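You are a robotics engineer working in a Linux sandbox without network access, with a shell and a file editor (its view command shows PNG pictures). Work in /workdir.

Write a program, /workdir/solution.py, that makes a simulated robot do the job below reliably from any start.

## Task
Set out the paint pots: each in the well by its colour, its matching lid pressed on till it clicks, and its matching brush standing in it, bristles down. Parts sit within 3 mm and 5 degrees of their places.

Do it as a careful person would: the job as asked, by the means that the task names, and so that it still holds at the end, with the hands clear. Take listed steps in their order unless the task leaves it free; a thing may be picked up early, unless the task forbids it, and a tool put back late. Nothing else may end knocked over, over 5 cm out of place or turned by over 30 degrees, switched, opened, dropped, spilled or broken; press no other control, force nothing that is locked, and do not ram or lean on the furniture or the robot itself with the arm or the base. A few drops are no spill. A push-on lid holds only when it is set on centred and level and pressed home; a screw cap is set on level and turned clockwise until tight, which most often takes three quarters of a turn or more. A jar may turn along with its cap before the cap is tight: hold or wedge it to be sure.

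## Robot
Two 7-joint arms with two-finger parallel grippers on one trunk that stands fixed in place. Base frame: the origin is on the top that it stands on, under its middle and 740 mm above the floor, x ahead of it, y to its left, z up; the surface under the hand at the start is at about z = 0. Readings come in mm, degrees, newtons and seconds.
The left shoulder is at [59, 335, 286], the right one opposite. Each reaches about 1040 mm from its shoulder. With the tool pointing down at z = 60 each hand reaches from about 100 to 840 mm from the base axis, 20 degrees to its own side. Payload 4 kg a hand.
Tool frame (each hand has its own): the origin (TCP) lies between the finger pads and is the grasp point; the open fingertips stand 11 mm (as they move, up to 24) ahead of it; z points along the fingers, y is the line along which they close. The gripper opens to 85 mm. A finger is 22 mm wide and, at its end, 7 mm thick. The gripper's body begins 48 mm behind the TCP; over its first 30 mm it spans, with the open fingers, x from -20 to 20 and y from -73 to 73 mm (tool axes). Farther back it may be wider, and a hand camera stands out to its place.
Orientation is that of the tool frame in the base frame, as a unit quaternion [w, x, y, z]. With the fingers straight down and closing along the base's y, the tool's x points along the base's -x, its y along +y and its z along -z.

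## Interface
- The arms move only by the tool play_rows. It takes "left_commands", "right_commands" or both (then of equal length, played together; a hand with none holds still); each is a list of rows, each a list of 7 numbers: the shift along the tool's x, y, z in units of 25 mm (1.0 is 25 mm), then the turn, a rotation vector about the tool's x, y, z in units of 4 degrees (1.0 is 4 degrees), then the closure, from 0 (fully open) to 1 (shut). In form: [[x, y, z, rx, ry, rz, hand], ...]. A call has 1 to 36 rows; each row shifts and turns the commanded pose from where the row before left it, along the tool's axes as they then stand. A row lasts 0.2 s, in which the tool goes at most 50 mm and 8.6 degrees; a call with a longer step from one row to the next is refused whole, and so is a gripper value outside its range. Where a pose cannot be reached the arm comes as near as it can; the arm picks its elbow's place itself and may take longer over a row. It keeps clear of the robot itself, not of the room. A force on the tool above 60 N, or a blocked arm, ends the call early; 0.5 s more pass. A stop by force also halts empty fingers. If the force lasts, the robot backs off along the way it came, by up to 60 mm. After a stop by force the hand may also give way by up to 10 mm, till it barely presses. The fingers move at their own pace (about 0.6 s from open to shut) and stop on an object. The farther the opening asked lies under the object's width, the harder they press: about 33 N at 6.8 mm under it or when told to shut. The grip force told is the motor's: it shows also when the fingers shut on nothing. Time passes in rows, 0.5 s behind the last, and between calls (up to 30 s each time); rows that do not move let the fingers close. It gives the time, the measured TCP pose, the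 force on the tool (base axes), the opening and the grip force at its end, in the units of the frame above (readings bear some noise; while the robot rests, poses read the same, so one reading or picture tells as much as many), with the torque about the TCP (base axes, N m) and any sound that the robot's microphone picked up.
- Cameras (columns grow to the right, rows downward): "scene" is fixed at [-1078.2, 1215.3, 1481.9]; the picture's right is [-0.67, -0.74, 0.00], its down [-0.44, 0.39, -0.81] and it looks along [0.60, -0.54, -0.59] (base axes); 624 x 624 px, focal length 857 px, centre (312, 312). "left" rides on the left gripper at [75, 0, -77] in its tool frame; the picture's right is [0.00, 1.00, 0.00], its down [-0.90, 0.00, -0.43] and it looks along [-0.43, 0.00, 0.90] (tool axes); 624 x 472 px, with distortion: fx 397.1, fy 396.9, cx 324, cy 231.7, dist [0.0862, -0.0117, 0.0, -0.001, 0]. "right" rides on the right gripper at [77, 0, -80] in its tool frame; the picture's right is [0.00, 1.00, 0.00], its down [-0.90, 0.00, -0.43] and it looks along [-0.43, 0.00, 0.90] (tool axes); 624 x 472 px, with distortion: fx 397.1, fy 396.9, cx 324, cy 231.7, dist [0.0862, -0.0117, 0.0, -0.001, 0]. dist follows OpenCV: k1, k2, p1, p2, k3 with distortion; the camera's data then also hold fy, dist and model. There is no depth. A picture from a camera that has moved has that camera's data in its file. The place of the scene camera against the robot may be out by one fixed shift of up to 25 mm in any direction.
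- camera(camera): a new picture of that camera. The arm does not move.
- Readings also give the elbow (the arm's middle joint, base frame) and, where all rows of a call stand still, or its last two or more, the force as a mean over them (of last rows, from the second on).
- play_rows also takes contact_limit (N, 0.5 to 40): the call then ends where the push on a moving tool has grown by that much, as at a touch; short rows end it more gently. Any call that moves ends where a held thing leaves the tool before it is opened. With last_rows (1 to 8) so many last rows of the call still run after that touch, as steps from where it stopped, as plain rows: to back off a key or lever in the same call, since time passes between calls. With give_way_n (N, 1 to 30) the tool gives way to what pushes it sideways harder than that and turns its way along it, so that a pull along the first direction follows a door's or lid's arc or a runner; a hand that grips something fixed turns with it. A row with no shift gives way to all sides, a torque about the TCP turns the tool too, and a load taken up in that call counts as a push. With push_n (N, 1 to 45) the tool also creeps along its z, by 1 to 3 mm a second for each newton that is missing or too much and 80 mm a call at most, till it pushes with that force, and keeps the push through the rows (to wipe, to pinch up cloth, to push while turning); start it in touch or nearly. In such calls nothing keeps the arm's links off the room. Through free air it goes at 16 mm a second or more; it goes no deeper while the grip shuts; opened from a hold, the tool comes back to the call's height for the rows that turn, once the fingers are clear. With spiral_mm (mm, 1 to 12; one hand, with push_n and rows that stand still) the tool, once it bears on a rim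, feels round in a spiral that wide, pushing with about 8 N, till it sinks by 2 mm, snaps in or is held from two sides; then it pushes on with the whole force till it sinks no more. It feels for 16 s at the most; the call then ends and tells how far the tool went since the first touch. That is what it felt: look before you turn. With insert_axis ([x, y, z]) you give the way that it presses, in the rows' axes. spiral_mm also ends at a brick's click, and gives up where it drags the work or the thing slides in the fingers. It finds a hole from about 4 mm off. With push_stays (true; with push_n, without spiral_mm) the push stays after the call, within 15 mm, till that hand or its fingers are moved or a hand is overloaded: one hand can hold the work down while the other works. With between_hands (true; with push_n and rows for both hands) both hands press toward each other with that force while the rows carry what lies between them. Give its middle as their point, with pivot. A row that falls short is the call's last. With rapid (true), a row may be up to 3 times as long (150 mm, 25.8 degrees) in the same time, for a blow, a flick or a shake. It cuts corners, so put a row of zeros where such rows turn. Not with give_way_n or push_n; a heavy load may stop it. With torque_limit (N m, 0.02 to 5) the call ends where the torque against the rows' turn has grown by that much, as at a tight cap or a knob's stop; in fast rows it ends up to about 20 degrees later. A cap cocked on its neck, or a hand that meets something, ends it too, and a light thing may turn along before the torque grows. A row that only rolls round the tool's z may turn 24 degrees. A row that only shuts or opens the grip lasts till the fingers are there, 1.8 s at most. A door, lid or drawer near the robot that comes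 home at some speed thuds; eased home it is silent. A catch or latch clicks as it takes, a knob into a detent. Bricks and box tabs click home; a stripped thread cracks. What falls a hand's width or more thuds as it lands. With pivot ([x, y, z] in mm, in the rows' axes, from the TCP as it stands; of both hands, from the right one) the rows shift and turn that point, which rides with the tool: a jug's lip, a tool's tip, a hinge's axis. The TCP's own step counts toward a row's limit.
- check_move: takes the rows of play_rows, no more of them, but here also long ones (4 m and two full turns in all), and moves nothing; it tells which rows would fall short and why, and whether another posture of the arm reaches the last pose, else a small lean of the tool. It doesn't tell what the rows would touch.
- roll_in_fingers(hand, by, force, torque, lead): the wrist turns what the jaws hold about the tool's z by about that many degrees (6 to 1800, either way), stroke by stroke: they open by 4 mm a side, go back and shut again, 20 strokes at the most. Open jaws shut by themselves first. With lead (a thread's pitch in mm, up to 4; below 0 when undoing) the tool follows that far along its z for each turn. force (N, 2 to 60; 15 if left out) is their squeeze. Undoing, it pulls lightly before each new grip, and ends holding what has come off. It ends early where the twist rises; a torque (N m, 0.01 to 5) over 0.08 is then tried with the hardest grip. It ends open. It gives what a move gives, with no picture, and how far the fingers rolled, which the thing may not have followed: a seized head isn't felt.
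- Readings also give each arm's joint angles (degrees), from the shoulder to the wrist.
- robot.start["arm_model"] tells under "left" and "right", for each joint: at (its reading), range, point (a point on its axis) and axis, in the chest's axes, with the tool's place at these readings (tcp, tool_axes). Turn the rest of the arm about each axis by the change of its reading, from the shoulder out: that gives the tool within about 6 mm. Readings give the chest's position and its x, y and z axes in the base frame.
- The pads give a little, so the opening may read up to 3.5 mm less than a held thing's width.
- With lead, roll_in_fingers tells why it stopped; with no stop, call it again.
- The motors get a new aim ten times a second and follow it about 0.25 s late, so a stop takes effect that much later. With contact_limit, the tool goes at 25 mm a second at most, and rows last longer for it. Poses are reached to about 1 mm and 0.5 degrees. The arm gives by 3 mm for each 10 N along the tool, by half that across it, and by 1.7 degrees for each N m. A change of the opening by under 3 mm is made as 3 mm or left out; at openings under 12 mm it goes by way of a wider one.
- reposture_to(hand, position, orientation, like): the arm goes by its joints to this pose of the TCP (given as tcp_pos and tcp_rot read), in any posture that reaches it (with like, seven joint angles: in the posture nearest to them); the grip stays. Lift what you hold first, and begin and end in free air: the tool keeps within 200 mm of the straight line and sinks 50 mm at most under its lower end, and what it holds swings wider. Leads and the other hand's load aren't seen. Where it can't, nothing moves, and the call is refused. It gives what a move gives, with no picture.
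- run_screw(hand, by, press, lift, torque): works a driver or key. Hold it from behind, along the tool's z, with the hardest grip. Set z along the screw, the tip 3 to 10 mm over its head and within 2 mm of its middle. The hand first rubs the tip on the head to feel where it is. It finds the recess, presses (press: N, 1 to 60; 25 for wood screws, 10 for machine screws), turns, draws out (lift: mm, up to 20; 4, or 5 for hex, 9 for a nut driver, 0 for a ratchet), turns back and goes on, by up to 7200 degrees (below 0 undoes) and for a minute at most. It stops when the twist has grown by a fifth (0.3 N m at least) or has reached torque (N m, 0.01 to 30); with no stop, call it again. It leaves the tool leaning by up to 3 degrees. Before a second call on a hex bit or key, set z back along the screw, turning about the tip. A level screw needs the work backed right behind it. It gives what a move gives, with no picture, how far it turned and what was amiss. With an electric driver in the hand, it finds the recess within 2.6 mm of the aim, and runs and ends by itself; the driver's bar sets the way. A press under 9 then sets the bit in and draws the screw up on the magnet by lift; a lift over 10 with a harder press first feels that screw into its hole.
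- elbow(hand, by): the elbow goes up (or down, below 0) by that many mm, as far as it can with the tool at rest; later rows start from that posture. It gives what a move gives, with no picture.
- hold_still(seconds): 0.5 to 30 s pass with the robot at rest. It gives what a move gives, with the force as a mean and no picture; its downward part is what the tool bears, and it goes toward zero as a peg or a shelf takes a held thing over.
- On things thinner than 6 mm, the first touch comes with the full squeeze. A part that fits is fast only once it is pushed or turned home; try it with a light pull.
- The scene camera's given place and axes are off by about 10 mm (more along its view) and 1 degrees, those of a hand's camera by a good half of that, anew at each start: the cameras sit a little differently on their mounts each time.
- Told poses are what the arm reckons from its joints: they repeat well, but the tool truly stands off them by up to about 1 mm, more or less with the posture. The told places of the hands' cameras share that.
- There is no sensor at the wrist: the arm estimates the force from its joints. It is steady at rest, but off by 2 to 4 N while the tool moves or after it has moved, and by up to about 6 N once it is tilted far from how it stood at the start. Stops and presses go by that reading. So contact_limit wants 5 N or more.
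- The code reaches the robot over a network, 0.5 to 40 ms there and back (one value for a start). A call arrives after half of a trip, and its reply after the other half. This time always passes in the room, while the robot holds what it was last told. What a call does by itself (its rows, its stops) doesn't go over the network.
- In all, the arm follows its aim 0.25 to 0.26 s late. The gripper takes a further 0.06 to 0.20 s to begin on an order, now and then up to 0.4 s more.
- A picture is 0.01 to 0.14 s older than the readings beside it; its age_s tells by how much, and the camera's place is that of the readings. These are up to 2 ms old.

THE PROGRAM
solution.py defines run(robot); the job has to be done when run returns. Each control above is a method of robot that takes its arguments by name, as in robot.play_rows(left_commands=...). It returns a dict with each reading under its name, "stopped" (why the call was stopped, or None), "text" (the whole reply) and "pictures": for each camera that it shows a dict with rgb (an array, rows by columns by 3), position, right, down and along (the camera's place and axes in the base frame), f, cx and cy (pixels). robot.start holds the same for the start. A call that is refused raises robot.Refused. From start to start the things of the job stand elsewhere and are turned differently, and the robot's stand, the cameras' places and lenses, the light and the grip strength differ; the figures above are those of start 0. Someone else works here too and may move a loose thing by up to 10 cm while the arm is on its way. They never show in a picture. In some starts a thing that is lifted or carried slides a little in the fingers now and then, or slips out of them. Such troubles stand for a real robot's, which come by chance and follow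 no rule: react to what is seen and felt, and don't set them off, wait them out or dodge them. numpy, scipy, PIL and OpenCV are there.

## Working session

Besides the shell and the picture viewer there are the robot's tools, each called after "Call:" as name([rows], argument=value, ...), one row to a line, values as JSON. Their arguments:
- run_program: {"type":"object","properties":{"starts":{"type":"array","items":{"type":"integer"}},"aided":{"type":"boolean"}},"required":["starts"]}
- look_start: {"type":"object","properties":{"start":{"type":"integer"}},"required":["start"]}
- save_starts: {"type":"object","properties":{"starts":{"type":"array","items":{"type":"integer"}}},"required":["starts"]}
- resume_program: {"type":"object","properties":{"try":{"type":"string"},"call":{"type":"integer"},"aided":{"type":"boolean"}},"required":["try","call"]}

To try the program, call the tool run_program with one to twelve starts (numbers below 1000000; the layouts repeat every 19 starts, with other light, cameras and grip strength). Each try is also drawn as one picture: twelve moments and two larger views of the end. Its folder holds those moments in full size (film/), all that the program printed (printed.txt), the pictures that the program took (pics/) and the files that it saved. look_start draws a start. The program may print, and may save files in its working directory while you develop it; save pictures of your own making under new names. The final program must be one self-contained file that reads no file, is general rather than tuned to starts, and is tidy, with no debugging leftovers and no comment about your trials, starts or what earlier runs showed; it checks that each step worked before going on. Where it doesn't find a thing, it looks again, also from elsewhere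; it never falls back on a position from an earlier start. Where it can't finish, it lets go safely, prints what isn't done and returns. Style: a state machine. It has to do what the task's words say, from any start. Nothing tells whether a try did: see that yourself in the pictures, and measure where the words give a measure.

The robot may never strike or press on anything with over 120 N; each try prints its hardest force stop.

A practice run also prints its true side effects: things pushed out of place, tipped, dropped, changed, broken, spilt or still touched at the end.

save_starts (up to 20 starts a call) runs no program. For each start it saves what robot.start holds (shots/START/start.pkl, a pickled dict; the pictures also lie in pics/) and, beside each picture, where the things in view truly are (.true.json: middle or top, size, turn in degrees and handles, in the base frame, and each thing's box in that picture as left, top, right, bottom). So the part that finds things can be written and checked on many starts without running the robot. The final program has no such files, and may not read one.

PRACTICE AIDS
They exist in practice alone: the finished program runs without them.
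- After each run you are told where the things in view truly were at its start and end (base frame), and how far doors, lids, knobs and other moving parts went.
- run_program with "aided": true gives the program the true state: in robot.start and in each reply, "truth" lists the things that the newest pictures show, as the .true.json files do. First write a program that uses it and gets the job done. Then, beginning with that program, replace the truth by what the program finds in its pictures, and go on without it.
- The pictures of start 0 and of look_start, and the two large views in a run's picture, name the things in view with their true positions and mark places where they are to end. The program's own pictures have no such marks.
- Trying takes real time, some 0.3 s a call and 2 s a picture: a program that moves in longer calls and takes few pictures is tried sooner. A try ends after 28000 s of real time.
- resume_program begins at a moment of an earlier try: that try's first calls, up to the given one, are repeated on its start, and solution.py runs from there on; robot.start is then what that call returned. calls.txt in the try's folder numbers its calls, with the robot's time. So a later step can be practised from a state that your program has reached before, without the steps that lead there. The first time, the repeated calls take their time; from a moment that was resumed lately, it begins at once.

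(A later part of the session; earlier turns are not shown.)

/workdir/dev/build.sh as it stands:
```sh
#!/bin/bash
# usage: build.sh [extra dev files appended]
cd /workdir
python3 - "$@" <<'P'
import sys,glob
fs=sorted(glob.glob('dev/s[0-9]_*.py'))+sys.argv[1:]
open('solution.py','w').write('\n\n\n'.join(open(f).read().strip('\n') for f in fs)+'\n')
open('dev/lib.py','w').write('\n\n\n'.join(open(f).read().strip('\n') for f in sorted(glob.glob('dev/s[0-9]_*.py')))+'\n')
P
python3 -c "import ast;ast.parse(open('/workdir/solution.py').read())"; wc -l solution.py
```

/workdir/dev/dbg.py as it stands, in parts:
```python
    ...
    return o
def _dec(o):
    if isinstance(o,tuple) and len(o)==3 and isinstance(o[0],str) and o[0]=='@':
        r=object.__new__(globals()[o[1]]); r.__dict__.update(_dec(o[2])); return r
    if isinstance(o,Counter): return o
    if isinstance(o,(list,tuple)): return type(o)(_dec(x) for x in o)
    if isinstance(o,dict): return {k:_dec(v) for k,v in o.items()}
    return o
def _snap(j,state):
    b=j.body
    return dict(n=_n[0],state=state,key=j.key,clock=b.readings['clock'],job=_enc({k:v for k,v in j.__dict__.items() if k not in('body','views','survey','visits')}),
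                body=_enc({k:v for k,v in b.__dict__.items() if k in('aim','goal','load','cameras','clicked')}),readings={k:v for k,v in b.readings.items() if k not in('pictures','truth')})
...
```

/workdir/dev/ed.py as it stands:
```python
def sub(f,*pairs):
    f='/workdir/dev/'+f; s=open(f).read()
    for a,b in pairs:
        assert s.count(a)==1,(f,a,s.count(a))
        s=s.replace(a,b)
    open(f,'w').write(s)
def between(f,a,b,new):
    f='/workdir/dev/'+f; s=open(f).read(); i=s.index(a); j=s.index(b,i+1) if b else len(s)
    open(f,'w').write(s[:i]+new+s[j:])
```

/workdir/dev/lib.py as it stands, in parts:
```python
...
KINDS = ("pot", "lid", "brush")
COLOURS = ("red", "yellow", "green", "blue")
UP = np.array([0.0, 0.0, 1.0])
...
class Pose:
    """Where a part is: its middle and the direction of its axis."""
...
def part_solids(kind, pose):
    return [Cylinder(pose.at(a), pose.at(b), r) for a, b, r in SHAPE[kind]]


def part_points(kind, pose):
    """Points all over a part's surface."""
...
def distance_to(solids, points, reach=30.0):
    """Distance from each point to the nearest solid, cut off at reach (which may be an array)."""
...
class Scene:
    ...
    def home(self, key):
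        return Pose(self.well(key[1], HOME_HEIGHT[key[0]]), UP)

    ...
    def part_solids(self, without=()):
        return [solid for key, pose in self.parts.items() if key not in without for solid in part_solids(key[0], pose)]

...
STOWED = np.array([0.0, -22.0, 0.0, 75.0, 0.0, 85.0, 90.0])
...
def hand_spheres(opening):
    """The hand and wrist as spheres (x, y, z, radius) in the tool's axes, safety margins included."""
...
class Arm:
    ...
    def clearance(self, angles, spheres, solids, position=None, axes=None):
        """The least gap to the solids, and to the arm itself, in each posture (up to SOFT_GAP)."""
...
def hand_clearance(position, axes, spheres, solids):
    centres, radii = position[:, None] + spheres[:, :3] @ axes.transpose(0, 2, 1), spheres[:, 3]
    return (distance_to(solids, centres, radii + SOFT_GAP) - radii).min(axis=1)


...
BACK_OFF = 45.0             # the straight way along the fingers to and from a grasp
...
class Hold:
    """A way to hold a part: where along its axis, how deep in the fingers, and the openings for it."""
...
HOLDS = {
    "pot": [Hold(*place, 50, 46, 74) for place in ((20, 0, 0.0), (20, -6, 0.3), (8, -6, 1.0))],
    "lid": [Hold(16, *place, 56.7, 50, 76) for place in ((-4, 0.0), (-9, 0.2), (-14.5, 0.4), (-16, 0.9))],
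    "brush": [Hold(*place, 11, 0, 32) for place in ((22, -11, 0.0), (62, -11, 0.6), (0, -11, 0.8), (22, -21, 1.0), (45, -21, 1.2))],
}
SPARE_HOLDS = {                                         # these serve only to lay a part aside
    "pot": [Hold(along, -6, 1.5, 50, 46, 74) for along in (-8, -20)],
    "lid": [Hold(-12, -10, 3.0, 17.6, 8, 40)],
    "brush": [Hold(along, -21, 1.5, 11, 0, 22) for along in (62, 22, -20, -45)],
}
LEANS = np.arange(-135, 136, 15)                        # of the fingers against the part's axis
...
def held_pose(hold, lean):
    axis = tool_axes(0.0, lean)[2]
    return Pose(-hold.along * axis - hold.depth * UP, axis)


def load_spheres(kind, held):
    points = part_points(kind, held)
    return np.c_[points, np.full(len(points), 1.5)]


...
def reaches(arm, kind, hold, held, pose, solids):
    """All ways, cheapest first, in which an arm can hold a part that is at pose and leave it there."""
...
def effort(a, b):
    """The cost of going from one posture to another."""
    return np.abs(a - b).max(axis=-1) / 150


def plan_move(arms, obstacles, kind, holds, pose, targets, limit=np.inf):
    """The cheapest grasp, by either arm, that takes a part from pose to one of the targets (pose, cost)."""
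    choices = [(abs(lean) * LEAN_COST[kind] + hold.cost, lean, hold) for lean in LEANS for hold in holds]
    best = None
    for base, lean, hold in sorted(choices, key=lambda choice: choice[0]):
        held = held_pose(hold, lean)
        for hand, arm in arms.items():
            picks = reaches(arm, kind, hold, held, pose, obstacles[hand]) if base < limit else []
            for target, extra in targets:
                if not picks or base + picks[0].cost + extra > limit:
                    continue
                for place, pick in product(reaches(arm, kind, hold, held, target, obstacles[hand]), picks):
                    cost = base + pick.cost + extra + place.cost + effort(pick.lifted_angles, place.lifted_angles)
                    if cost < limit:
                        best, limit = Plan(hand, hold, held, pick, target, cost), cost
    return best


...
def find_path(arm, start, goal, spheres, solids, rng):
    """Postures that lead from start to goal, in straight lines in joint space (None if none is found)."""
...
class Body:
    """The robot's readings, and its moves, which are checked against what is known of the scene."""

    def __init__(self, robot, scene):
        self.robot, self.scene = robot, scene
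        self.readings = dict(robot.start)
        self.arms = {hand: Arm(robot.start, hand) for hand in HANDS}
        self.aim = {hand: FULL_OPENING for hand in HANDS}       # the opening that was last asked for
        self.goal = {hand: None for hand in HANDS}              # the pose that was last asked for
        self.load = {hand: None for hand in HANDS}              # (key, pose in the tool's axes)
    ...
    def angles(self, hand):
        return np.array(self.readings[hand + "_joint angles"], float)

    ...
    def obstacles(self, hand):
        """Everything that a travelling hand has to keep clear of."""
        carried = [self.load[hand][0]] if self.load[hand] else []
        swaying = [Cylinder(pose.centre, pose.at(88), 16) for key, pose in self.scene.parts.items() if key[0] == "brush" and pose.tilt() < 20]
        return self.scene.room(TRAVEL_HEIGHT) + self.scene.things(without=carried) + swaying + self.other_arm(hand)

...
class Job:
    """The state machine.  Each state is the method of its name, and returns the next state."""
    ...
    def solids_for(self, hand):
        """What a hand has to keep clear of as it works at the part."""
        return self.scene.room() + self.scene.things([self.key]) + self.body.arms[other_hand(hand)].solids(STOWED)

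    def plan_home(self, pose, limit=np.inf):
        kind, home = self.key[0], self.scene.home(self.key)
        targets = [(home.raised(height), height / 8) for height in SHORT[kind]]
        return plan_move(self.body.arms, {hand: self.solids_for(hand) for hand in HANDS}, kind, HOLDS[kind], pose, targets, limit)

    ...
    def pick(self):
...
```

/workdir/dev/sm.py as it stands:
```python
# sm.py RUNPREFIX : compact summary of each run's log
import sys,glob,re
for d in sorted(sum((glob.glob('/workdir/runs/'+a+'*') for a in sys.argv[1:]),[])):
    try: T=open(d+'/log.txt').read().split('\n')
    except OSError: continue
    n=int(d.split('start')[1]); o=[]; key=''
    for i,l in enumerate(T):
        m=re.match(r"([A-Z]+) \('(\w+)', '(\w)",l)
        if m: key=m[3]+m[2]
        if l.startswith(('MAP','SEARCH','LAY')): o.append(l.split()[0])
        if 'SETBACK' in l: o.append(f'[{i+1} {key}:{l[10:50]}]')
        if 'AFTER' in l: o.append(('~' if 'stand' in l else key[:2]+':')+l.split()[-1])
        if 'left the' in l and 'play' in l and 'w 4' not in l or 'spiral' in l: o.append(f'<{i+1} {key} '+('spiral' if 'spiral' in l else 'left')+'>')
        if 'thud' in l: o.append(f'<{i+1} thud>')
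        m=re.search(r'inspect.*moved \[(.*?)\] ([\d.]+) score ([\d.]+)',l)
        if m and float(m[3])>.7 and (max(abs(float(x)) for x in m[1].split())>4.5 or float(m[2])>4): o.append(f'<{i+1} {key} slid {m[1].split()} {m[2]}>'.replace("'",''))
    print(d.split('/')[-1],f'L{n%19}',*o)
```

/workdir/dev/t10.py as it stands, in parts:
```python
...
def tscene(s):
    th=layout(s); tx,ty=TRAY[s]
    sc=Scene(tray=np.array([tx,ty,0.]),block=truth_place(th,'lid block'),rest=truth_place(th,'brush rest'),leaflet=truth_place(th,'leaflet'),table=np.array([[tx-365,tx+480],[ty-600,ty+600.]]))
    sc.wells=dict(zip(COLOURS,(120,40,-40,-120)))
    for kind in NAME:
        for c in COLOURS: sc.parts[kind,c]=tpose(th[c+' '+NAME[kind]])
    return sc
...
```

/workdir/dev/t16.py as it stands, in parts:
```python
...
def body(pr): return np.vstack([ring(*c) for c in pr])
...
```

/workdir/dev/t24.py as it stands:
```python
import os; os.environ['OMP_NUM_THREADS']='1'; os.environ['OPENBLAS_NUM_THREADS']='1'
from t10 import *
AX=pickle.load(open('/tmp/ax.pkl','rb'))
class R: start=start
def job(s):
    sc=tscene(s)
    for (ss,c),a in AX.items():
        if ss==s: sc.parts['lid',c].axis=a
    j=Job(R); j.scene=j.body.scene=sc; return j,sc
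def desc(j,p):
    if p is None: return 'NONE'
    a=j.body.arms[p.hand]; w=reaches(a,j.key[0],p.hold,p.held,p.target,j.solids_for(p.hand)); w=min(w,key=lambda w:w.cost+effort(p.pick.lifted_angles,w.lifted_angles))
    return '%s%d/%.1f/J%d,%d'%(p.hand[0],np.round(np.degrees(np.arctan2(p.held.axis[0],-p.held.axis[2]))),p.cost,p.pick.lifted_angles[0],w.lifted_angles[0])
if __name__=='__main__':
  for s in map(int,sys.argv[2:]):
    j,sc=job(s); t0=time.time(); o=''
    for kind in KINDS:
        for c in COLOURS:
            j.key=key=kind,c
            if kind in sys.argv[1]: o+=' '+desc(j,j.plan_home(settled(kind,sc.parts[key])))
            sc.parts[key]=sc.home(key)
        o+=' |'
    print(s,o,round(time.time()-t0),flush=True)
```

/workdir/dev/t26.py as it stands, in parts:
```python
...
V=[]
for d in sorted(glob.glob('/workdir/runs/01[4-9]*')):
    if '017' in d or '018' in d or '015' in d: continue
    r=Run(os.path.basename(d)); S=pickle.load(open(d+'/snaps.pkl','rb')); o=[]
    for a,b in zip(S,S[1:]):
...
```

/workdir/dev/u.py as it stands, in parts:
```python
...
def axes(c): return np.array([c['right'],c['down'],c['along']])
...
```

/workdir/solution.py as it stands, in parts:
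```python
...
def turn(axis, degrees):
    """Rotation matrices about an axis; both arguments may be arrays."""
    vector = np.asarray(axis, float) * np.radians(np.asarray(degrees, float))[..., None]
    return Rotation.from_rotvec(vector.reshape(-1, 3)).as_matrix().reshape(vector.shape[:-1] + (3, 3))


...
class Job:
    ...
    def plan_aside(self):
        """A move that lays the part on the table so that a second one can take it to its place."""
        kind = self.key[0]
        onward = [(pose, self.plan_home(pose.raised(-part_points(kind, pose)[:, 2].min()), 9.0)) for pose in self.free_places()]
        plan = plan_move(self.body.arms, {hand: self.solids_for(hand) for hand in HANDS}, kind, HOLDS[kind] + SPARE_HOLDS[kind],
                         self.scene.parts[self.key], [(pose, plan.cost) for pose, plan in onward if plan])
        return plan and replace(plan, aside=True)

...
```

```bash
cd /workdir/dev; python3 - <<'E'
from ed import *
sub('s3_plan.py',
('''    "pot": [Hold(along, -6, 1.5, 50, 46, 74) for along in (-8, -20)],
    "lid": [Hold(-12, -10, 3.0, 17.6, 8, 40)],
''','''    "pot": [Hold(*place, 1.5, 50, 46, 59) for place in ((20, -16), (0, -16), (-8, -6), (-20, -6))],
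    "lid": [Hold(16, -16, 1.5, 56.7, 50, 64), Hold(16, -19, 3.0, 56.7, 50, 64), Hold(-6, -15, 2.0, 17.6, 8, 27), Hold(-6, -20, 2.5, 17.6, 8, 27)],
'''),
('''def load_spheres(kind, held):''','''def fits(kind, hold, held):
    """Whether the open hand gets to its hold without touching the part."""
    spheres = hand_spheres(hold.opening)
    way = -np.outer(np.arange(0.0, BACK_OFF, 5.0), UP)
    return hand_clearance(way, np.tile(np.eye(3), (len(way), 1, 1)), spheres, part_solids(kind, held)).min() > 0


def load_spheres(kind, held):'''),
('''            picks = reaches(arm, kind, hold, held, pose, obstacles[hand]) if base < limit else []
''','''            picks = reaches(arm, kind, hold, held, pose, obstacles[hand]) if base < limit and fits(kind, hold, held) else []
'''))
E
./build.sh dev/dbg.py; python3 - <<'E'
from lib import *
for k in KINDS:
    for h in HOLDS[k]+SPARE_HOLDS[k]: print(k,h.along,h.depth,h.opening,'no:',[int(l) for l in LEANS if not fits(k,h,held_pose(h,l))])
E
cat > t30.py <<'E'
from t24 import *
rng=np.random.default_rng(int(sys.argv[1]))
for n in range(16):
    s,s2=rng.integers(19,size=2); j,sc=job(s); o=tscene(s2); d=np.r_[sc.tray[:2]-o.tray[:2],0]
    sc.rest=o.rest+d
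    for c in COLOURS:
        for k in ('pot','lid'): sc.parts[k,c]=sc.home((k,c))
        sc.parts['brush',c]=Pose(o.parts['brush',c].centre+d,o.parts['brush',c].axis)
    gap=distance_to([j.body.arms['right'].column],np.vstack([part_points('brush',sc.parts['brush',c]) for c in COLOURS]),200.).min()
    out=''
    for c in COLOURS:
        j.key=key='brush',c; p=sc.parts[key]; pl=j.plan_home(p)
        if pl: out+=' %.0f'%pl.cost
        else:
            h=[hold for hold in HOLDS['brush']+SPARE_HOLDS['brush'] if any(reaches(a,'brush',hold,held_pose(hold,l),p,j.solids_for(h)) for l in LEANS for h,a in j.body.arms.items())]
            out+=' A' if h else ' NONE'
        sc.parts[key]=sc.home(key)
    print(s,s2,np.round(sc.rest),'gap %.0f'%gap,out,flush=True)
E
(python3 t30.py 0 > /tmp/a1 2>&1 &  python3 t30.py 1 > /tmp/a2 2>&1; wait); cat /tmp/a1 /tmp/a2
```

```text
1993 solution.py
pot 20 0 74 no: []
pot 20 -6 74 no: []
pot 8 -6 74 no: []
pot 20 -16 59 no: []
pot 0 -16 59 no: []
pot -8 -6 59 no: []
pot -20 -6 59 no: [-30, -15, 15, 30]
lid 16 -4 76 no: []
lid 16 -9 76 no: []
lid 16 -14.5 76 no: []
lid 16 -16 76 no: []
lid 16 -16 64 no: []
lid 16 -19 64 no: []
lid -6 -15 27 no: [-75, -60, -45, -30, -15, 0, 15, 30, 45, 60, 75]
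lid -6 -20 27 no: [-75, -60, -45, -30, -15, 0, 15, 30, 45, 60, 75]
brush 22 -11 32 no: [0]
brush 62 -11 32 no: [-135]
brush 0 -11 32 no: [-15, 0, 15]
brush 22 -21 32 no: []
brush 45 -21 32 no: []
brush 62 -21 22 no: [-135]
brush 22 -21 22 no: []
brush -20 -21 22 no: [-15, 0, 15]
brush -45 -21 22 no: [-30, -15, 0, 15, 30]
16 12 [ 428. -280.   20.] gap 200  4 4 4 4
9 5 [ 227. -259.  -32.] gap 21  4 4 4 4
5 0 [ 292. -423.  -10.] gap 114  4 4 5 5
1 0 [ 192. -423.  -10.] gap 14  5 A 7 A
3 15 [ 400. -271.  -11.] gap 194  3 3 4 4
12 17 [ 252. -357.   32.] gap 28  4 8 5 4
9 11 [ 280. -302.   18.] gap 86  4 4 4 5
18 13 [ 216. -374.   -5.] gap 28  4 5 10 A
12 10 [ 224. -347.   15.] gap 23  4 6 9 9
10 17 [ 252. -307.   32.] gap 42  4 7 6 5
5 15 [ 400. -371.  -11.] gap 200  4 4 4 4
12 0 [ 242. -323.  -10.] gap 47  4 4 5 4
7 16 [ 400. -347.  -32.] gap 182  4 3 3 3
10 0 [ 242. -273.  -10.] gap 38  3 4 4 4
14 13 [ 266. -324.   -5.] gap 73  4 4 4 4
16 3 [ 222. -283.    5.] gap 34  4 4 4 4
8 9 [ 260. -334.  -30.] gap 45  4 3 4 3
14 18 [ 312. -347.   31.] gap 90  4 4 5 4
0 2 [ 208. -391.   30.] gap -3  6 A 6 5
15 18 [ 262. -547.   31.] gap 157  4 4 4 4
4 5 [ 227. -459.  -32.] gap 78  5 4 7 4
16 8 [ 259. -340.  -27.] gap 50  4 4 4 4
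5 15 [ 400. -371.  -11.] gap 200  4 4 4 4
4 7 [ 297. -498.   -2.] gap 129  4 4 4 4
12 10 [ 224. -347.   15.] gap 23  4 6 9 9
1 0 [ 192. -423.  -10.] gap 14  5 A 7 A
16 14 [ 396. -300.   -4.] gap 200  4 4 4 4
15 10 [ 224. -547.   15.] gap 120  4 5 4 4
15 6 [ 157. -491.   35.] gap 54  4 5 4 4
8 14 [ 396. -300.   -4.] gap 200  4 4 4 4
2 5 [ 227. -259.  -32.] gap 21  4 4 4 4
2 8 [ 259. -340.  -27.] gap 50  4 4 4 4
```

```bash
cd /workdir/dev; cat > t29.py <<'E'
from t24 import *
C=[(8,'blue',300),(8,'blue',306),(10,'yellow',90),(1,'red',90),(1,'red',300),(7,'blue',60)]
for s,c,yaw in C[int(sys.argv[1])::2]:
    j,sc=job(s); t0=time.time()
    for cc in COLOURS: sc.parts['pot',cc]=sc.home(('pot',cc))
    j.key=key='lid',c; p=sc.parts[key]; p.axis=turn(UP,yaw)@turn([0,1,0],60)@UP; p.centre[2]=20
    a=j.plan_home(p); b=j.plan_aside()
    print(s,c,yaw,desc(j,a),desc(j,b),b and (b.hold,np.round(b.target.centre),np.round(b.target.axis,1)),round(time.time()-t0),flush=True)
E
(python3 t29.py 0 > /tmp/a1 2>&1 &  python3 t29.py 1 > /tmp/a2 2>&1; wait); cat /tmp/a1 /tmp/a2; cp ../solution.py /tmp/sol_dbg.py
```

```text
8 blue 300 NONE r30/7.4/J4,55 (Hold(along=16, depth=-16, cost=1.5, width=56.7, squeeze=50, opening=64), array([380., 360.,  24.]), array([ 0.4, -0.7,  0.5])) 53
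10 yellow 90 NONE l30/8.2/J25,66 (Hold(along=16, depth=-19, cost=3.0, width=56.7, squeeze=50, opening=64), array([ 480., -240.,   24.]), array([0., 0., 1.])) 48
1 red 300 NONE r-30/9.6/J17,5 (Hold(along=16, depth=-19, cost=3.0, width=56.7, squeeze=50, opening=64), array([ 540., -440.,   24.]), array([-0.8,  0.4,  0.5])) 47
8 blue 306 r-15/7.0/J1,52 r30/7.4/J6,55 (Hold(along=16, depth=-16, cost=1.5, width=56.7, squeeze=50, opening=64), array([380., 360.,  24.]), array([ 0.4, -0.7,  0.5])) 59
1 red 90 NONE l-90/12.7/J58,-6 (Hold(along=-6, depth=-20, cost=2.5, width=17.6, squeeze=8, opening=27), array([380., 300.,  24.]), array([-0.8, -0.4,  0.5])) 52
7 blue 60 NONE l-15/7.1/J11,63 (Hold(along=16, depth=-16, cost=1.5, width=56.7, squeeze=50, opening=64), array([ 540., -360.,   24.]), array([-0.8,  0.4,  0.5])) 46
```

Call:
run_program(starts=[240,242,243,244,245,246,255], aided=true)

```text
start 240: the program ran to its end; ended at 1059 s after 629 calls; force stops 0; side effects: none; picture: runs/020_start240/film.png
truly, at the start (base frame, mm): red paint pot middle [366.0, 261.0, 30.0], turned 160.0 degrees; red chubby brush middle [403.0, -349.0, 24.0], turned -70.0 degrees; yellow paint pot middle [282.0, 272.0, 30.0], turned 128.0 degrees; yellow chubby brush middle [352.0, -208.0, 24.0], turned -70.0 degrees; green paint pot middle [254.0, 445.0, 30.0], turned 17.0 degrees; green chubby brush middle [386.0, -302.0, 24.0], turned -70.0 degrees; blue paint pot middle [161.0, 257.0, 30.0], turned 93.0 degrees; blue chubby brush middle [370.0, -257.0, 24.0], turned -70.0 degrees; red funnel lid middle [463.0, 84.0, 20.0], turned -43.0 degrees; yellow funnel lid middle [402.0, -100.0, 29.0], turned -88.0 degrees; green funnel lid middle [394.0, 140.0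, 29.0], turned -88.0 degrees; blue funnel lid middle [399.0, -20.0, 29.0], turned -88.0 degrees; lid block middle [398.0, 20.0, 19.0], turned -88.0 degrees; leaflet middle [637.0, 8.0, 133.0], turned -95.0 degrees; brush rest middle [378.0, -280.0, 13.0], turned -70.0 degrees
truly, at the end (base frame, mm): red paint pot middle [310.0, 140.0, 38.0], turned -170.0 degrees; red chubby brush middle [310.0, 140.0, 98.0], turned -32.0 degrees; yellow paint pot middle [310.0, 60.0, 38.0], turned 148.0 degrees; yellow chubby brush middle [311.0, 59.0, 98.0], turned 132.0 degrees; green paint pot middle [310.0, -20.0, 38.0], turned -3.0 degrees; green chubby brush middle [311.0, -21.0, 98.0], turned 121.0 degrees; blue paint pot middle [310.0, -100.0, 38.0], turned 84.0 degrees; blue chubby brush middle [311.0, -102.0, 98.0], turned 99.0 degrees; red funnel lid middle [310.0, 140.0, 50.0], turned -15.0 degrees; yellow funnel lid middle [310.0, 60.0, 50.0], turned -88.0 degrees; green funnel lid middle [310.0, -20.0, 50.0], turned -98.0 degrees; blue funnel lid middle [310.0, -100.0, 50.0], turned -88.0 degrees
All four paint pots are set out.

start 242: the program ran to its end; ended at 1037 s after 642 calls; force stops 0; side effects: none; picture: runs/020_start242/film.png
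truly, at the start (base frame, mm): red paint pot middle [309.0, 233.0, 30.0], turned -26.0 degrees; red chubby brush middle [391.0, -374.0, 24.0], turned -94.0 degrees; yellow paint pot middle [481.0, 345.0, 30.0], turned -161.0 degrees; yellow chubby brush middle [401.0, -225.0, 24.0], turned -94.0 degrees; green paint pot middle [337.0, 312.0, 30.0], turned -180.0 degrees; green chubby brush middle [394.0, -325.0, 24.0], turned -94.0 degrees; blue paint pot middle [93.0, 188.0, 30.0], turned 56.0 degrees; blue chubby brush middle [398.0, -276.0, 24.0], turned -94.0 degrees; red funnel lid middle [414.0, 46.0, 29.0], turned -91.0 degrees; yellow funnel lid middle [456.0, -133.0, 27.0], turned -46.0 degrees; green funnel lid middle [443.0, 225.0, 23.0], turned -142.0 degrees; blue funnel lid middle [412.0, -34.0, 29.0], turned -91.0 degrees; lid block middle [413.0, 6.0, 19.0], turned -91.0 degrees; brush rest middle [396.0, -300.0, 13.0], turned -94.0 degrees; leaflet middle [653.0, 79.0, 133.0], turned -85.0 degrees
truly, at the end (base frame, mm): red paint pot middle [310.0, 140.0, 38.0], turned -18.0 degrees; red chubby brush middle [309.0, 140.0, 98.0], turned -54.0 degrees; yellow paint pot middle [310.0, 60.0, 38.0], turned -161.0 degrees; yellow chubby brush middle [310.0, 60.0, 98.0], turned 131.0 degrees; green paint pot middle [310.0, -20.0, 38.0], turned -151.0 degrees; green chubby brush middle [311.0, -20.0, 98.0], turned 121.0 degrees; blue paint pot middle [310.0, -100.0, 38.0], turned -24.0 degrees; blue chubby brush middle [309.0, -101.0, 98.0], turned 93.0 degrees; red funnel lid middle [310.0, 140.0, 50.0], turned -81.0 degrees; yellow funnel lid middle [310.0, 60.0, 50.0], turned -2.0 degrees; green funnel lid middle [310.0, -20.0, 50.0], turned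 -152.0 degrees; blue funnel lid middle [310.0, -100.0, 50.0], turned -111.0 degrees
All four paint pots are set out.

start 243: the program ran to its end; ended at 1032 s after 651 calls; force stops 0; side effects: none; picture: runs/020_start243/film.png
truly, at the start (base frame, mm): red paint pot middle [235.0, 98.0, 30.0], turned -174.0 degrees; red chubby brush middle [335.0, -544.0, 24.0], turned -101.0 degrees; yellow paint pot middle [261.0, 237.0, 30.0], turned -42.0 degrees; yellow chubby brush middle [365.0, -397.0, 24.0], turned -101.0 degrees; green paint pot middle [117.0, 227.0, 30.0], turned -6.0 degrees; green chubby brush middle [345.0, -495.0, 24.0], turned -101.0 degrees; blue paint pot middle [98.0, 78.0, 30.0], turned 137.0 degrees; blue chubby brush middle [355.0, -447.0, 24.0], turned -101.0 degrees; red funnel lid middle [419.0, -129.0, 28.0], turned -73.0 degrees; yellow funnel lid middle [351.0, -297.0, 29.0], turned -97.0 degrees; green funnel lid middle [401.0, 81.0, 23.0], turned 159.0 degrees; blue funnel lid middle [361.0, -218.0, 29.0], turned -97.0 degrees; leaflet middle [618.0, -126.0, 133.0], turned -91.0 degrees; brush rest middle [350.0, -471.0, 13.0], turned -101.0 degrees; lid block middle [366.0, -178.0, 19.0], turned -97.0 degrees
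truly, at the end (base frame, mm): red paint pot middle [260.0, -10.0, 38.0], turned -174.0 degrees; red chubby brush middle [261.0, -11.0, 98.0], turned -120.0 degrees; yellow paint pot middle [260.0, -90.0, 38.0], turned -13.0 degrees; yellow chubby brush middle [260.0, -91.0, 98.0], turned -73.0 degrees; green paint pot middle [260.0, -170.0, 38.0], turned -16.0 degrees; green chubby brush middle [262.0, -171.0, 98.0], turned -114.0 degrees; blue paint pot middle [260.0, -250.0, 38.0], turned 147.0 degrees; blue chubby brush middle [259.0, -250.0, 98.0], turned -176.0 degrees; red funnel lid middle [260.0, -10.0, 50.0], turned -13.0 degrees; yellow funnel lid middle [260.0, -90.0, 50.0], turned -49.0 degrees; green funnel lid middle [260.0, -170.0, 50.0], turned 98.0 degrees; blue funnel lid middle [260.0, -250.0, 50.0], turned -107.0 degrees
All four paint pots are set out.

start 244: the program ran to its end; ended at 990 s after 623 calls; force stops 0; side effects: none; picture: runs/020_start244/film.png
truly, at the start (base frame, mm): red paint pot middle [371.0, 304.0, 30.0], turned 144.0 degrees; red chubby brush middle [361.0, -410.0, 24.0], turned -122.0 degrees; yellow paint pot middle [224.0, 459.0, 30.0], turned 59.0 degrees; yellow chubby brush middle [440.0, -283.0, 24.0], turned -122.0 degrees; green paint pot middle [328.0, 425.0, 30.0], turned -81.0 degrees; green chubby brush middle [388.0, -368.0, 24.0], turned -122.0 degrees; blue paint pot middle [235.0, 240.0, 30.0], turned -43.0 degrees; blue chubby brush middle [413.0, -327.0, 24.0], turned -122.0 degrees; red funnel lid middle [444.0, 36.0, 29.0], turned -82.0 degrees; yellow funnel lid middle [465.0, -123.0, 29.0], turned -82.0 degrees; green funnel lid middle [434.0, 115.0, 29.0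], turned -82.0 degrees; blue funnel lid middle [455.0, -43.0, 29.0], turned -82.0 degrees; lid block middle [450.0, -4.0, 19.0], turned -82.0 degrees; leaflet middle [649.0, -18.0, 133.0], turned -86.0 degrees; brush rest middle [400.0, -347.0, 13.0], turned -122.0 degrees
truly, at the end (base frame, mm): red paint pot middle [310.0, 140.0, 38.0], turned 144.0 degrees; red chubby brush middle [309.0, 140.0, 98.0], turned -50.0 degrees; yellow paint pot middle [310.0, 60.0, 38.0], turned 79.0 degrees; yellow chubby brush middle [310.0, 60.0, 98.0], turned 144.0 degrees; green paint pot middle [310.0, -20.0, 38.0], turned -81.0 degrees; green chubby brush middle [311.0, -20.0, 98.0], turned 123.0 degrees; red funnel lid middle [310.0, 140.0, 50.0], turned -52.0 degrees; yellow funnel lid middle [310.0, 60.0, 50.0], turned -33.0 degrees; green funnel lid middle [310.0, -20.0, 50.0], turned -122.0 degrees
All four paint pots are set out.

start 245: the program ran to its end; ended at 1122 s after 734 calls; force stops 0; side effects: none; picture: runs/020_start245/film.png
truly, at the start (base frame, mm): red paint pot middle [390.0, 259.0, 30.0], turned -72.0 degrees; red chubby brush middle [342.0, -420.0, 24.0], turned -58.0 degrees; yellow paint pot middle [514.0, 368.0, 30.0], turned 45.0 degrees; yellow chubby brush middle [261.0, -293.0, 24.0], turned -58.0 degrees; green paint pot middle [350.0, 444.0, 30.0], turned 50.0 degrees; green chubby brush middle [315.0, -378.0, 24.0], turned -58.0 degrees; blue paint pot middle [304.0, 273.0, 30.0], turned 132.0 degrees; blue chubby brush middle [289.0, -337.0, 24.0], turned -58.0 degrees; red funnel lid middle [474.0, 38.0, 29.0], turned -90.0 degrees; yellow funnel lid middle [474.0, -122.0, 29.0], turned -90.0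 degrees; green funnel lid middle [473.0, 221.0, 23.0], turned -173.0 degrees; blue funnel lid middle [474.0, -42.0, 29.0], turned -90.0 degrees; leaflet middle [631.0, -21.0, 133.0], turned -92.0 degrees; lid block middle [474.0, -2.0, 19.0], turned -90.0 degrees; brush rest middle [302.0, -357.0, 13.0], turned -58.0 degrees
truly, at the end (base frame, mm): red paint pot middle [310.0, 140.0, 38.0], turned -62.0 degrees; red chubby brush middle [309.0, 142.0, 98.0], turned -37.0 degrees; yellow paint pot middle [310.0, 60.0, 38.0], turned -5.0 degrees; yellow chubby brush middle [309.0, 60.0, 98.0], turned 132.0 degrees; green paint pot middle [310.0, -20.0, 38.0], turned 20.0 degrees; green chubby brush middle [310.0, -19.0, 98.0], turned 97.0 degrees; blue paint pot middle [310.0, -100.0, 38.0], turned 82.0 degrees; blue chubby brush middle [311.0, -100.0, 98.0], turned -150.0 degrees; red funnel lid middle [310.0, 140.0, 50.0], turned -50.0 degrees; yellow funnel lid middle [310.0, 60.0, 50.0], turned -90.0 degrees; green funnel lid middle [310.0, -20.0, 50.0], turned -174.0 degrees; blue funnel lid middle [310.0, -100.0, 50.0], turned -90.0 degrees
All four paint pots are set out.

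start 246: the program ran to its end; ended at 1196 s after 748 calls; force stops 0; side effects: none; picture: runs/020_start246/film.png
truly, at the start (base frame, mm): red paint pot middle [396.0, 245.0, 30.0], turned 175.0 degrees; red chubby brush middle [301.0, -461.0, 24.0], turned -59.0 degrees; yellow paint pot middle [310.0, 409.0, 30.0], turned 101.0 degrees; yellow chubby brush middle [223.0, -332.0, 24.0], turned -59.0 degrees; green paint pot middle [149.0, 379.0, 30.0], turned -3.0 degrees; green chubby brush middle [275.0, -418.0, 24.0], turned -59.0 degrees; blue paint pot middle [286.0, 321.0, 30.0], turned 94.0 degrees; blue chubby brush middle [250.0, -377.0, 24.0], turned -59.0 degrees; red funnel lid middle [396.0, -9.0, 29.0], turned -79.0 degrees; yellow funnel lid middle [428.0, -165.0, 29.0], turned -79.0 degrees; green funnel lid middle [307.0, 222.0, 23.0], turned -155.0 degrees; blue funnel lid middle [412.0, -87.0, 29.0], turned -79.0 degrees; leaflet middle [627.0, -95.0, 133.0], turned -91.0 degrees; lid block middle [404.0, -48.0, 19.0], turned -79.0 degrees; brush rest middle [262.0, -397.0, 13.0], turned -59.0 degrees
truly, at the end (base frame, mm): red paint pot middle [260.0, 90.0, 38.0], turned 145.0 degrees; red chubby brush middle [260.0, 92.0, 98.0], turned -47.0 degrees; yellow paint pot middle [260.0, 10.0, 38.0], turned 107.0 degrees; yellow chubby brush middle [260.0, 10.0, 98.0], turned -95.0 degrees; green paint pot middle [260.0, -70.0, 38.0], turned 77.0 degrees; green chubby brush middle [260.0, -70.0, 98.0], turned -131.0 degrees; blue paint pot middle [260.0, -150.0, 38.0], turned 75.0 degrees; blue chubby brush middle [261.0, -150.0, 98.0], turned -141.0 degrees; red funnel lid middle [260.0, 90.0, 50.0],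 turned -68.0 degrees; yellow funnel lid middle [260.0, 10.0, 50.0], turned -48.0 degrees; green funnel lid middle [260.0, -70.0, 50.0], turned -115.0 degrees; blue funnel lid middle [260.0, -150.0, 50.0], turned -78.0 degrees
carry green brush: no free path for the right arm
carry green brush: no free path for the right arm
All four paint pots are set out.

start 255: the program ran to its end; ended at 1152 s after 731 calls; force stops 0; side effects: none; picture: runs/020_start255/film.png
truly, at the start (base frame, mm): red paint pot middle [399.0, 241.0, 30.0], turned 92.0 degrees; yellow paint pot middle [358.0, 414.0, 30.0], turned -137.0 degrees; yellow chubby brush middle [293.0, -272.0, 24.0], turned -117.0 degrees; green paint pot middle [196.0, 380.0, 30.0], turned -61.0 degrees; green chubby brush middle [248.0, -361.0, 24.0], turned -117.0 degrees; blue paint pot middle [172.0, 201.0, 30.0], turned 102.0 degrees; blue chubby brush middle [270.0, -318.0, 24.0], turned -117.0 degrees; red funnel lid middle [410.0, 64.0, 29.0], turned -94.0 degrees; yellow funnel lid middle [451.0, -244.0, 23.0], turned 32.0 degrees; green funnel lid middle [416.0, 144.0, 29.0], turned -94.0 degrees; blue funnel lid middle [457.0, -93.0, 20.0], turned -139.0 degrees; leaflet middle [631.0, -74.0, 133.0], turned -90.0 degrees; lid block middle [408.0, 24.0, 19.0], turned -94.0 degrees; brush rest middle [259.0, -340.0, 13.0], turned -117.0 degrees
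truly, at the end (base frame, mm): red paint pot middle [310.0, 140.0, 38.0], turned 62.0 degrees; red chubby brush middle [310.0, 140.0, 98.0], turned -29.0 degrees; yellow paint pot middle [310.0, 60.0, 38.0], turned -137.0 degrees; yellow chubby brush middle [310.0, 59.0, 98.0], turned 133.0 degrees; green paint pot middle [310.0, -20.0, 38.0], turned -41.0 degrees; green chubby brush middle [309.0, -19.0, 98.0], turned 117.0 degrees; blue paint pot middle [310.0, -100.0, 38.0], turned 63.0 degrees; blue chubby brush middle [310.0, -99.0, 98.0], turned 122.0 degrees; red funnel lid middle [310.0, 140.0, 50.0], turned -85.0 degrees; yellow funnel lid middle [310.0, 60.0, 50.0], turned 112.0 degrees; green funnel lid middle [310.0, -20.0, 50.0], turned -93.0 degrees; blue funnel lid middle [310.0, -100.0, 50.0], turned -143.0 degrees
stand yellow brush: the left hand fell short of its aim: stopped in row 9 (left hand): the force on the tool changed by as much as was asked; the commanded pose now lies on the row's line, as far along as the tool got
All four paint pots are set out.
```

```bash
cd /workdir; python3 dev/sm.py 020; n=$(grep -n "no free path" runs/020_start246/log.txt | head -1 | cut -d: -f1); sed -n $((n-16)),$((n+40))p runs/020_start246/log.txt | cut -c1-170;  n=$(grep -n "fell short" runs/020_start255/log.txt | head -1 | cut -d: -f1); sed -n $((n-14)),$((n+4))p runs/020_start255/log.txt | cut -c1-190
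```

```text
020_start240 L12 MAP rb:-3,3t3 ~0,0t0 yb:1,2t2 ~-4,-3t4 ~1,-1t0 gb:-3,-2t3 ~1,-1t0 bb:1,-2t0
020_start242 L14 MAP rb:-1,0t1 yb:3,4t3 ~0,0t0 gb:3,3t3 ~-3,-3t3 ~1,0t1 bb:4,1t3 ~-1,4t3 ~-1,-1t1
020_start243 L15 MAP rb:1,-1t1 yb:0,-1t0 gb:2,-1t1 bb:4,-1t3 ~4,-1t3 ~-3,1t1 ~4,-4t5 ~-1,0t0
020_start244 L16 MAP rb:3,3t4 ~-1,0t0 yb:0,0t1 gb:-2,-3t3 ~1,0t0 bb:1,4t3 ~-4,4t5 ~-5,4t6 ~2,0t1
020_start245 L17 MAP rb:-1,-5t5 ~-1,2t0 yb:1,-4t3 ~-4,0t4 ~-1,0t0 gb:-3,-4t4 ~-3,-4t5 ~0,1t1 bb:2,-3t2 ~2,3t2 ~-5,1t5 ~-3,3t4 ~1,0t0
020_start246 L18 MAP rb:0,2t1 yb:-4,-2t5 ~0,0t1 [495 gbrush:no free path for the right arm] [498 gbrush:no free path for the right arm] LAY gb:262,-392t90 gb:-6,0t6 ~-3,3t4 ~3,-1t2 ~-4,-2t3 ~-3,-2t3 ~-3,-2t3 ~0,0t1 bb:-4,0t3 ~1,0t1
020_start255 L8 MAP rb:0,0t0 yb:5,1t4 ~-2,3t3 [484 ybrush:the left hand fell short of its aim: sto] MAP ~1,-3t2 ~-1,1t2 ~-3,4t5 ~0,-1t0 gb:-1,1t0 bb:0,1t1
  #464 t763 play r  [ 273.7 -385.1  198.1] F [-1.2  0.1  1.2] w 85.3 0.0 
   locate ('brush', 'green') pics [466] at [ 272.7 -415.8   23.3] ax [-49.  -29.7   0.4] moved [-1.2  2.  -0.6] 0.9 score 0.89 ERR [-0.3  0.2 -0.7] tilt 90
   locate ('brush', 'green') pics [466] at [ 232.7 -440.3   23.8] ax [48.6 30.4  0.3] moved [-1.  -1.7 -0.2] 2.1 score 0.56 ERR [-40.3 -24.3  -0.2] tilt 90
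   locate ('brush', 'green') pics [466] at [ 271.  -413.7   30.4] ax [-47.8 -31.3  -4.5] moved [ 0.3 -2.7 -3.1] 5.3 score 0.87 ERR [-2.   2.3  6.4] tilt 90
   locate ('brush', 'green') pics [466] at [ 231.9 -437.    33.2] ax [48.5 30.5 -0.2] moved [-1.9 -5.8 -0.3] 8.2 score 0.57 ERR [-41.1 -21.    9.2] tilt 90
   plan right 22 -21 lean 90.0 cost 5.3 to [259.5 -69.4  98. ]
PICK ('brush', 'green') cpu 54
  #467 t772 repo r  [ 271.4 -415.5  163. ] F [-0.4  0.2  1.2] w 85.3 0.2 
  #468 t778 repo r  [ 266.2 -447.6  122.9] F [1.1 1.6 1.6] w 85.3 0.0 
  #469 t779 play r  [ 266.2 -447.6  122.8] F [1.1 1.4 1.6] w 32.3 0.0 
   pick ('brush', 'green') pics [466, 471] at [ 272.4 -415.4   24.5] ax [-48.9 -29.8   0. ] moved [-0.3  0.4  0.5] 0.1 score 0.93 ERR [-0.6  0.6  0.5] tilt 90
  #472 t781 play r  [ 266.  -447.3   84.7] F [1.9 0.7 1.3] w 32.3 0.1 
  #473 t784 play r {'contact_limit': 7} [ 257.7 -433.6   43.5] F [1.4 1.  2.4] w 32.3 0.0 
  #474 t785 play r  [ 257.8 -433.6   43.4] F [0.9 1.4 2.3] w 10.9 31.9 
  #475 t787 play r  [ 257.3 -433.4  120.6] F [ 2.4  1.3 -0.5] w 10.9 31.7 
CARRY ('brush', 'green') cpu 54
  SETBACK no free path for the right arm
RECOVER ('brush', 'green') cpu 59
CARRY ('brush', 'green') cpu 59
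  SETBACK no free path for the right arm
RECOVER ('brush', 'green') cpu 64
LAY ('brush', 'green') cpu 64
  #476 t799 repo r  [ 331.7 -405.3  164.8] F [-0.8  0.7 -0.6] w 10.9 32.1 
  #477 t801 repo r  [ 501.2 -471.1  118.4] F [ 0.  -1.1  1.8] w 10.9 32.0 
   register 479 [0. 0. 0.]
   inspect ('brush', 'green') pics [479] at [ 519.7 -459.2   96.4] ax [-49.5 -28.8   0.5] moved [-0.5  1.  -1. ] 0.3 score 0.95 ERR [-1.3 -0.2 -2.6] tilt 90
  #480 t804 play r {'contact_limit': 8} [ 501.2 -471.5   79.6] F [ 0.2 -0.1  1.7] w 10.9 31.8 
  #481 t807 play r {'contact_limit': 6} [ 501.4 -471.3   25.5] F [ 0.2 -0.3  3. ] w 10.9 32.0 stopped in row 13 (right hand): the force on the tool changed by as much as 
  #482 t808 play r  [ 501.4 -471.3   25.4] F [ 0.4 -0.4  2.3] w 32.3 0.2 
  #483 t809 play r  [ 500.8 -471.5   70.8] F [0.7 0.6 0.5] w 32.3 0.1 
  #484 t810 play r  [ 501.2 -472.2  116.8] F [-0.4  0.4  0.2] w 32.3 0.1 
   AFTER release 262,-392t90
CHOOSE  cpu 65
FIND ('brush', 'green') cpu 65
  #486 t813 repo r  [ 493.6 -473.5  178.5] F [-0.1 -0.7 -0.5] w 32.3 0.1 
  #487 t814 play r  [ 493.6 -473.2  178.3] F [ 0.  -0.7 -0.2] w 85.3 0.1 
   locate ('brush', 'green') pics [489] at [ 522.  -461.2    3.2] ax [-49.5 -28.8  -1.8] moved [ 1.9 -1.9 -0.5] 1.8 score 0.96 ERR [-0.   0.8 -2.8] tilt 90
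   plan right 45 -21 lean -90.0 cost 4.9 to [259.5 -69.4  98. ]
PICK ('brush', 'green') cpu 66
  #490 t821 repo r  [ 488.4 -479.9  146.5] F [-0.3  0.8  0.1] w 85.3 0.2 
  #491 t826 repo r  [ 483.2 -484.1  115.6] F [-0.9 -0.1  1.2] w 85.3 0.1 
  #492 t827 play r  [ 483.3 -484.1  115.6] F [-0.9 -0.2  1.3] w 32.6 0.1 
   pick ('brush', 'green') pics [489, 494] at [ 521.4 -461.5    4.8] ax [-49.5 -28.8  -0.6] moved [-0.5 -0.3 -0.7] 0.6 score 0.95 ERR [-0.6  0.5 -1.2] tilt 90
  #495 t830 play r  [ 482.8 -484.1   70.9] F [ 0.1 -0.6  2. ] w 32.6 0.2 
  #496 t832 play r {'contact_limit': 7} [ 482.5 -483.7   26.3] F [-0.5 -0.1  1.3] w 32.6 0.2 
  #497 t833 play r  [ 482.5 -483.7   26.2] F [-0.5 -0.3  1.5] w 10.9 31.8 
  #498 t835 play r  [ 482.3 -483.7  119.2] F [ 0.2 -0.8 -0.9] w 10.9 32.3 
CARRY ('brush', 'green') cpu 67
  #499 t838 repo r  [ 330.  -201.5  236.4] F [3.9 1.2 1.9] w 10.9 31.3 
  #500 t842 repo r  [272.8 -85.2 218.4] F [5.1 6.8 4.1] w 10.9 31.8 
  #501 t844 repo l  [377.4  83.4 458.1] F [1.4 0.5 1.5] w 85.3 0.1 
  #502 t848 repo l  [155.8 -97.2 294.5] F [-0.3  1.4  1.8] w 85.3 0.1 
  #503 t849 repo l  [155.8 -96.  224.1] F [-1.8 -1.5  2.3] w 85.3 0.1 
   register 507 [0. 0. 0.]
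   register 509 [-0.9 -0.5 -0. ]
   inspect ('brush', 'green') pics [507, 509] at [258.4 -69.4 172.9] ax [ 0.2 -0.5 57.3] moved [-1.1 -0.1 -0.8] 0.5 score 0.87 ERR [-1.6  0.6 -0.1] tilt 0
INSERT ('brush', 'green') cpu 67
   seated ('brush', 'yellow') pics [458] at [308.1  63.6  97.9] ax [-1.2  2.4 57.2] moved [-2.4  4.  -0.1] 2.7 score 0.86 ERR [ 0.1  0.6 -0.1] tilt 3
  #459 t720 repo r  [ 360.6 -329.3  635.1] F [ 1.7 -0.6  2.4] w 52.4 0.1 
  #460 t723 repo l  [309.8  60.  222.4] F [ 1.6 -3.1  2.9] w 52.1 0.0 
  #461 t724 play l  [310.1  60.1 222.1] F [ 1.7 -3.   2.7] w 52.1 0.0 
   register 463 [-0.7  0.6 -0.5]
   seated ('brush', 'yellow') pics [458, 463] at [308.   63.   98.1] ax [-1.5  3.3 57.2] moved [-2.4 -0.7  0.2] 1.5 score 0.91 ERR [ 0.  -0.   0.1] tilt 3
  #464 t726 repo l  [310.1  60.1 222.2] F [ 1.7 -3.   2.6] w 52.1 0.0 
  #465 t727 play l  [310.1  60.1 222.2] F [ 1.7 -3.1  2.7] w 52.1 0.0 
   register 467 [-0.7  0.6 -0.5]
   seated ('brush', 'yellow') pics [458, 467, 463] at [310.5  65.   97.7] ax [ 5.4  8.2 56.5] moved [-2.9  2.5 -0.2] 6.9 score 0.51 ERR [ 2.5  2.  -0.3] tilt 3
   seated ('brush', 'yellow') pics [458, 467, 463] at [307.9  63.   98.1] ax [-1.5  3.3 57.2] moved [-2.6 -0.8  0.2] 1.6 score 0.93 ERR [-0.1 -0.   0.1] tilt 3
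  #468 t729 play l  [310.6  57.8 222.4] F [-1.1 -2.7  3.4] w 52.1 0.1 
  #469 t730 play l  [310.6  57.8 222.4] F [-1.2 -2.7  3.5] w 39.1 0.1 
  #470 t734 play l {'contact_limit': 6} [310.9  58.1 164.2] F [ 1.6 -2.3 -1.4] w 38.8 0.1 stopped in row 9 (left hand): the force on the tool changed by as much as was asked; the commanded p
  SETBACK the left hand fell short of its aim: stopped in row 9 (left hand): the force on the tool changed by as much as was asked; the commanded pose now lies on the row's line, as far alon
RECOVER ('brush', 'yellow') cpu 48
MAP ('brush', 'yellow') cpu 48
  #471 t735 repo l  [311.   58.5 204.9] F [-0.5 -0.9  0.6] w 38.8 0.0 
  #472 t737 repo l  [131.9 168.2 381.5] F [-0.3 -3.  -0.8] w 38.8 0.1 
```

```bash
cd /workdir/dev; cat > ld.py <<'E'
from lib import *
import pickle,glob,time,sys
np.set_printoptions(precision=0,suppress=True,linewidth=200)
src=open('/workdir/dev/dbg.py').read(); exec(src[src.index('def _dec'):src.index('def _snap(')])
def load(run,pick):
    S=pickle.load(open(sorted(glob.glob('/workdir/runs/'+run+'*'))[-1]+'/snaps.pkl','rb')); s=pick(S)
    class R: start={**S[0]['readings'],**s['readings']}
    j=Job(R); j.__dict__.update(_dec(s['job'])); j.body.__dict__.update(_dec(s['body'])); j.body.scene=j.scene; return j,j.body
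E
cat > t23.py <<'E'
from ld import *
j,b=load('020_start246',lambda S:[s for s in S if s['state']=='recover'][0]); h=j.hand; a=b.arms[h]
held=b.load[h][1]; here=b.angles(h); print(here,a.limits.T)
W=sorted(reaches(a,'brush',j.plan.hold,held,j.plan.target,j.solids_for(h)),key=lambda w:w.cost+effort(here,w.lifted_angles))
for w in W[:5]:
    q=w.lifted_angles; t=time.time()
    print(q,w.lifted,w.axes[:,2]*100,round(w.cost,1),[(i,round(a.clearance(q[None],b.spheres(h),[s])[0])) for i,s in enumerate(b.obstacles(h)) if a.clearance(q[None],b.spheres(h),[s])[0]<11],[(lambda p:p and len(p))(find_path(a,here,q,b.spheres(h),b.obstacles(h),np.random.default_rng(k))) for k in range(4)],round(time.time()-t))
print([(i,round(a.clearance(here[None],b.spheres(h),[s])[0])) for i,s in enumerate(b.obstacles(h)) if a.clearance(here[None],b.spheres(h),[s])[0]<11])
for q in (here,W[0].lifted_angles): print([(lambda p:p and len(p))(find_path(a,q,STOWED,b.spheres(h),b.obstacles(h),np.random.default_rng(k))) for k in range(4)])
E
python3 t23.py
```

```text
[ -38.   22.    1.  126.   -9.   52. -104.] [[-175. -126. -175.    2. -175. -117. -175.]
 [ 175.  126.  175.  145.  175.  117.  175.]]
[  1.  59.  -0. 112. 129. -96.  -8.] [273. -85. 195.] [-64.  77.   0.] 0.8 [] [None, None, None, None] 7
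[ -4.  58.  -0. 120. 124. -91.  -1.] [270. -88. 195.] [-50.  87.   0.] 0.9 [] [None, None, None, None] 6
[]
[1, 1, 1, 1]
[2, 2, 2, 2]
```

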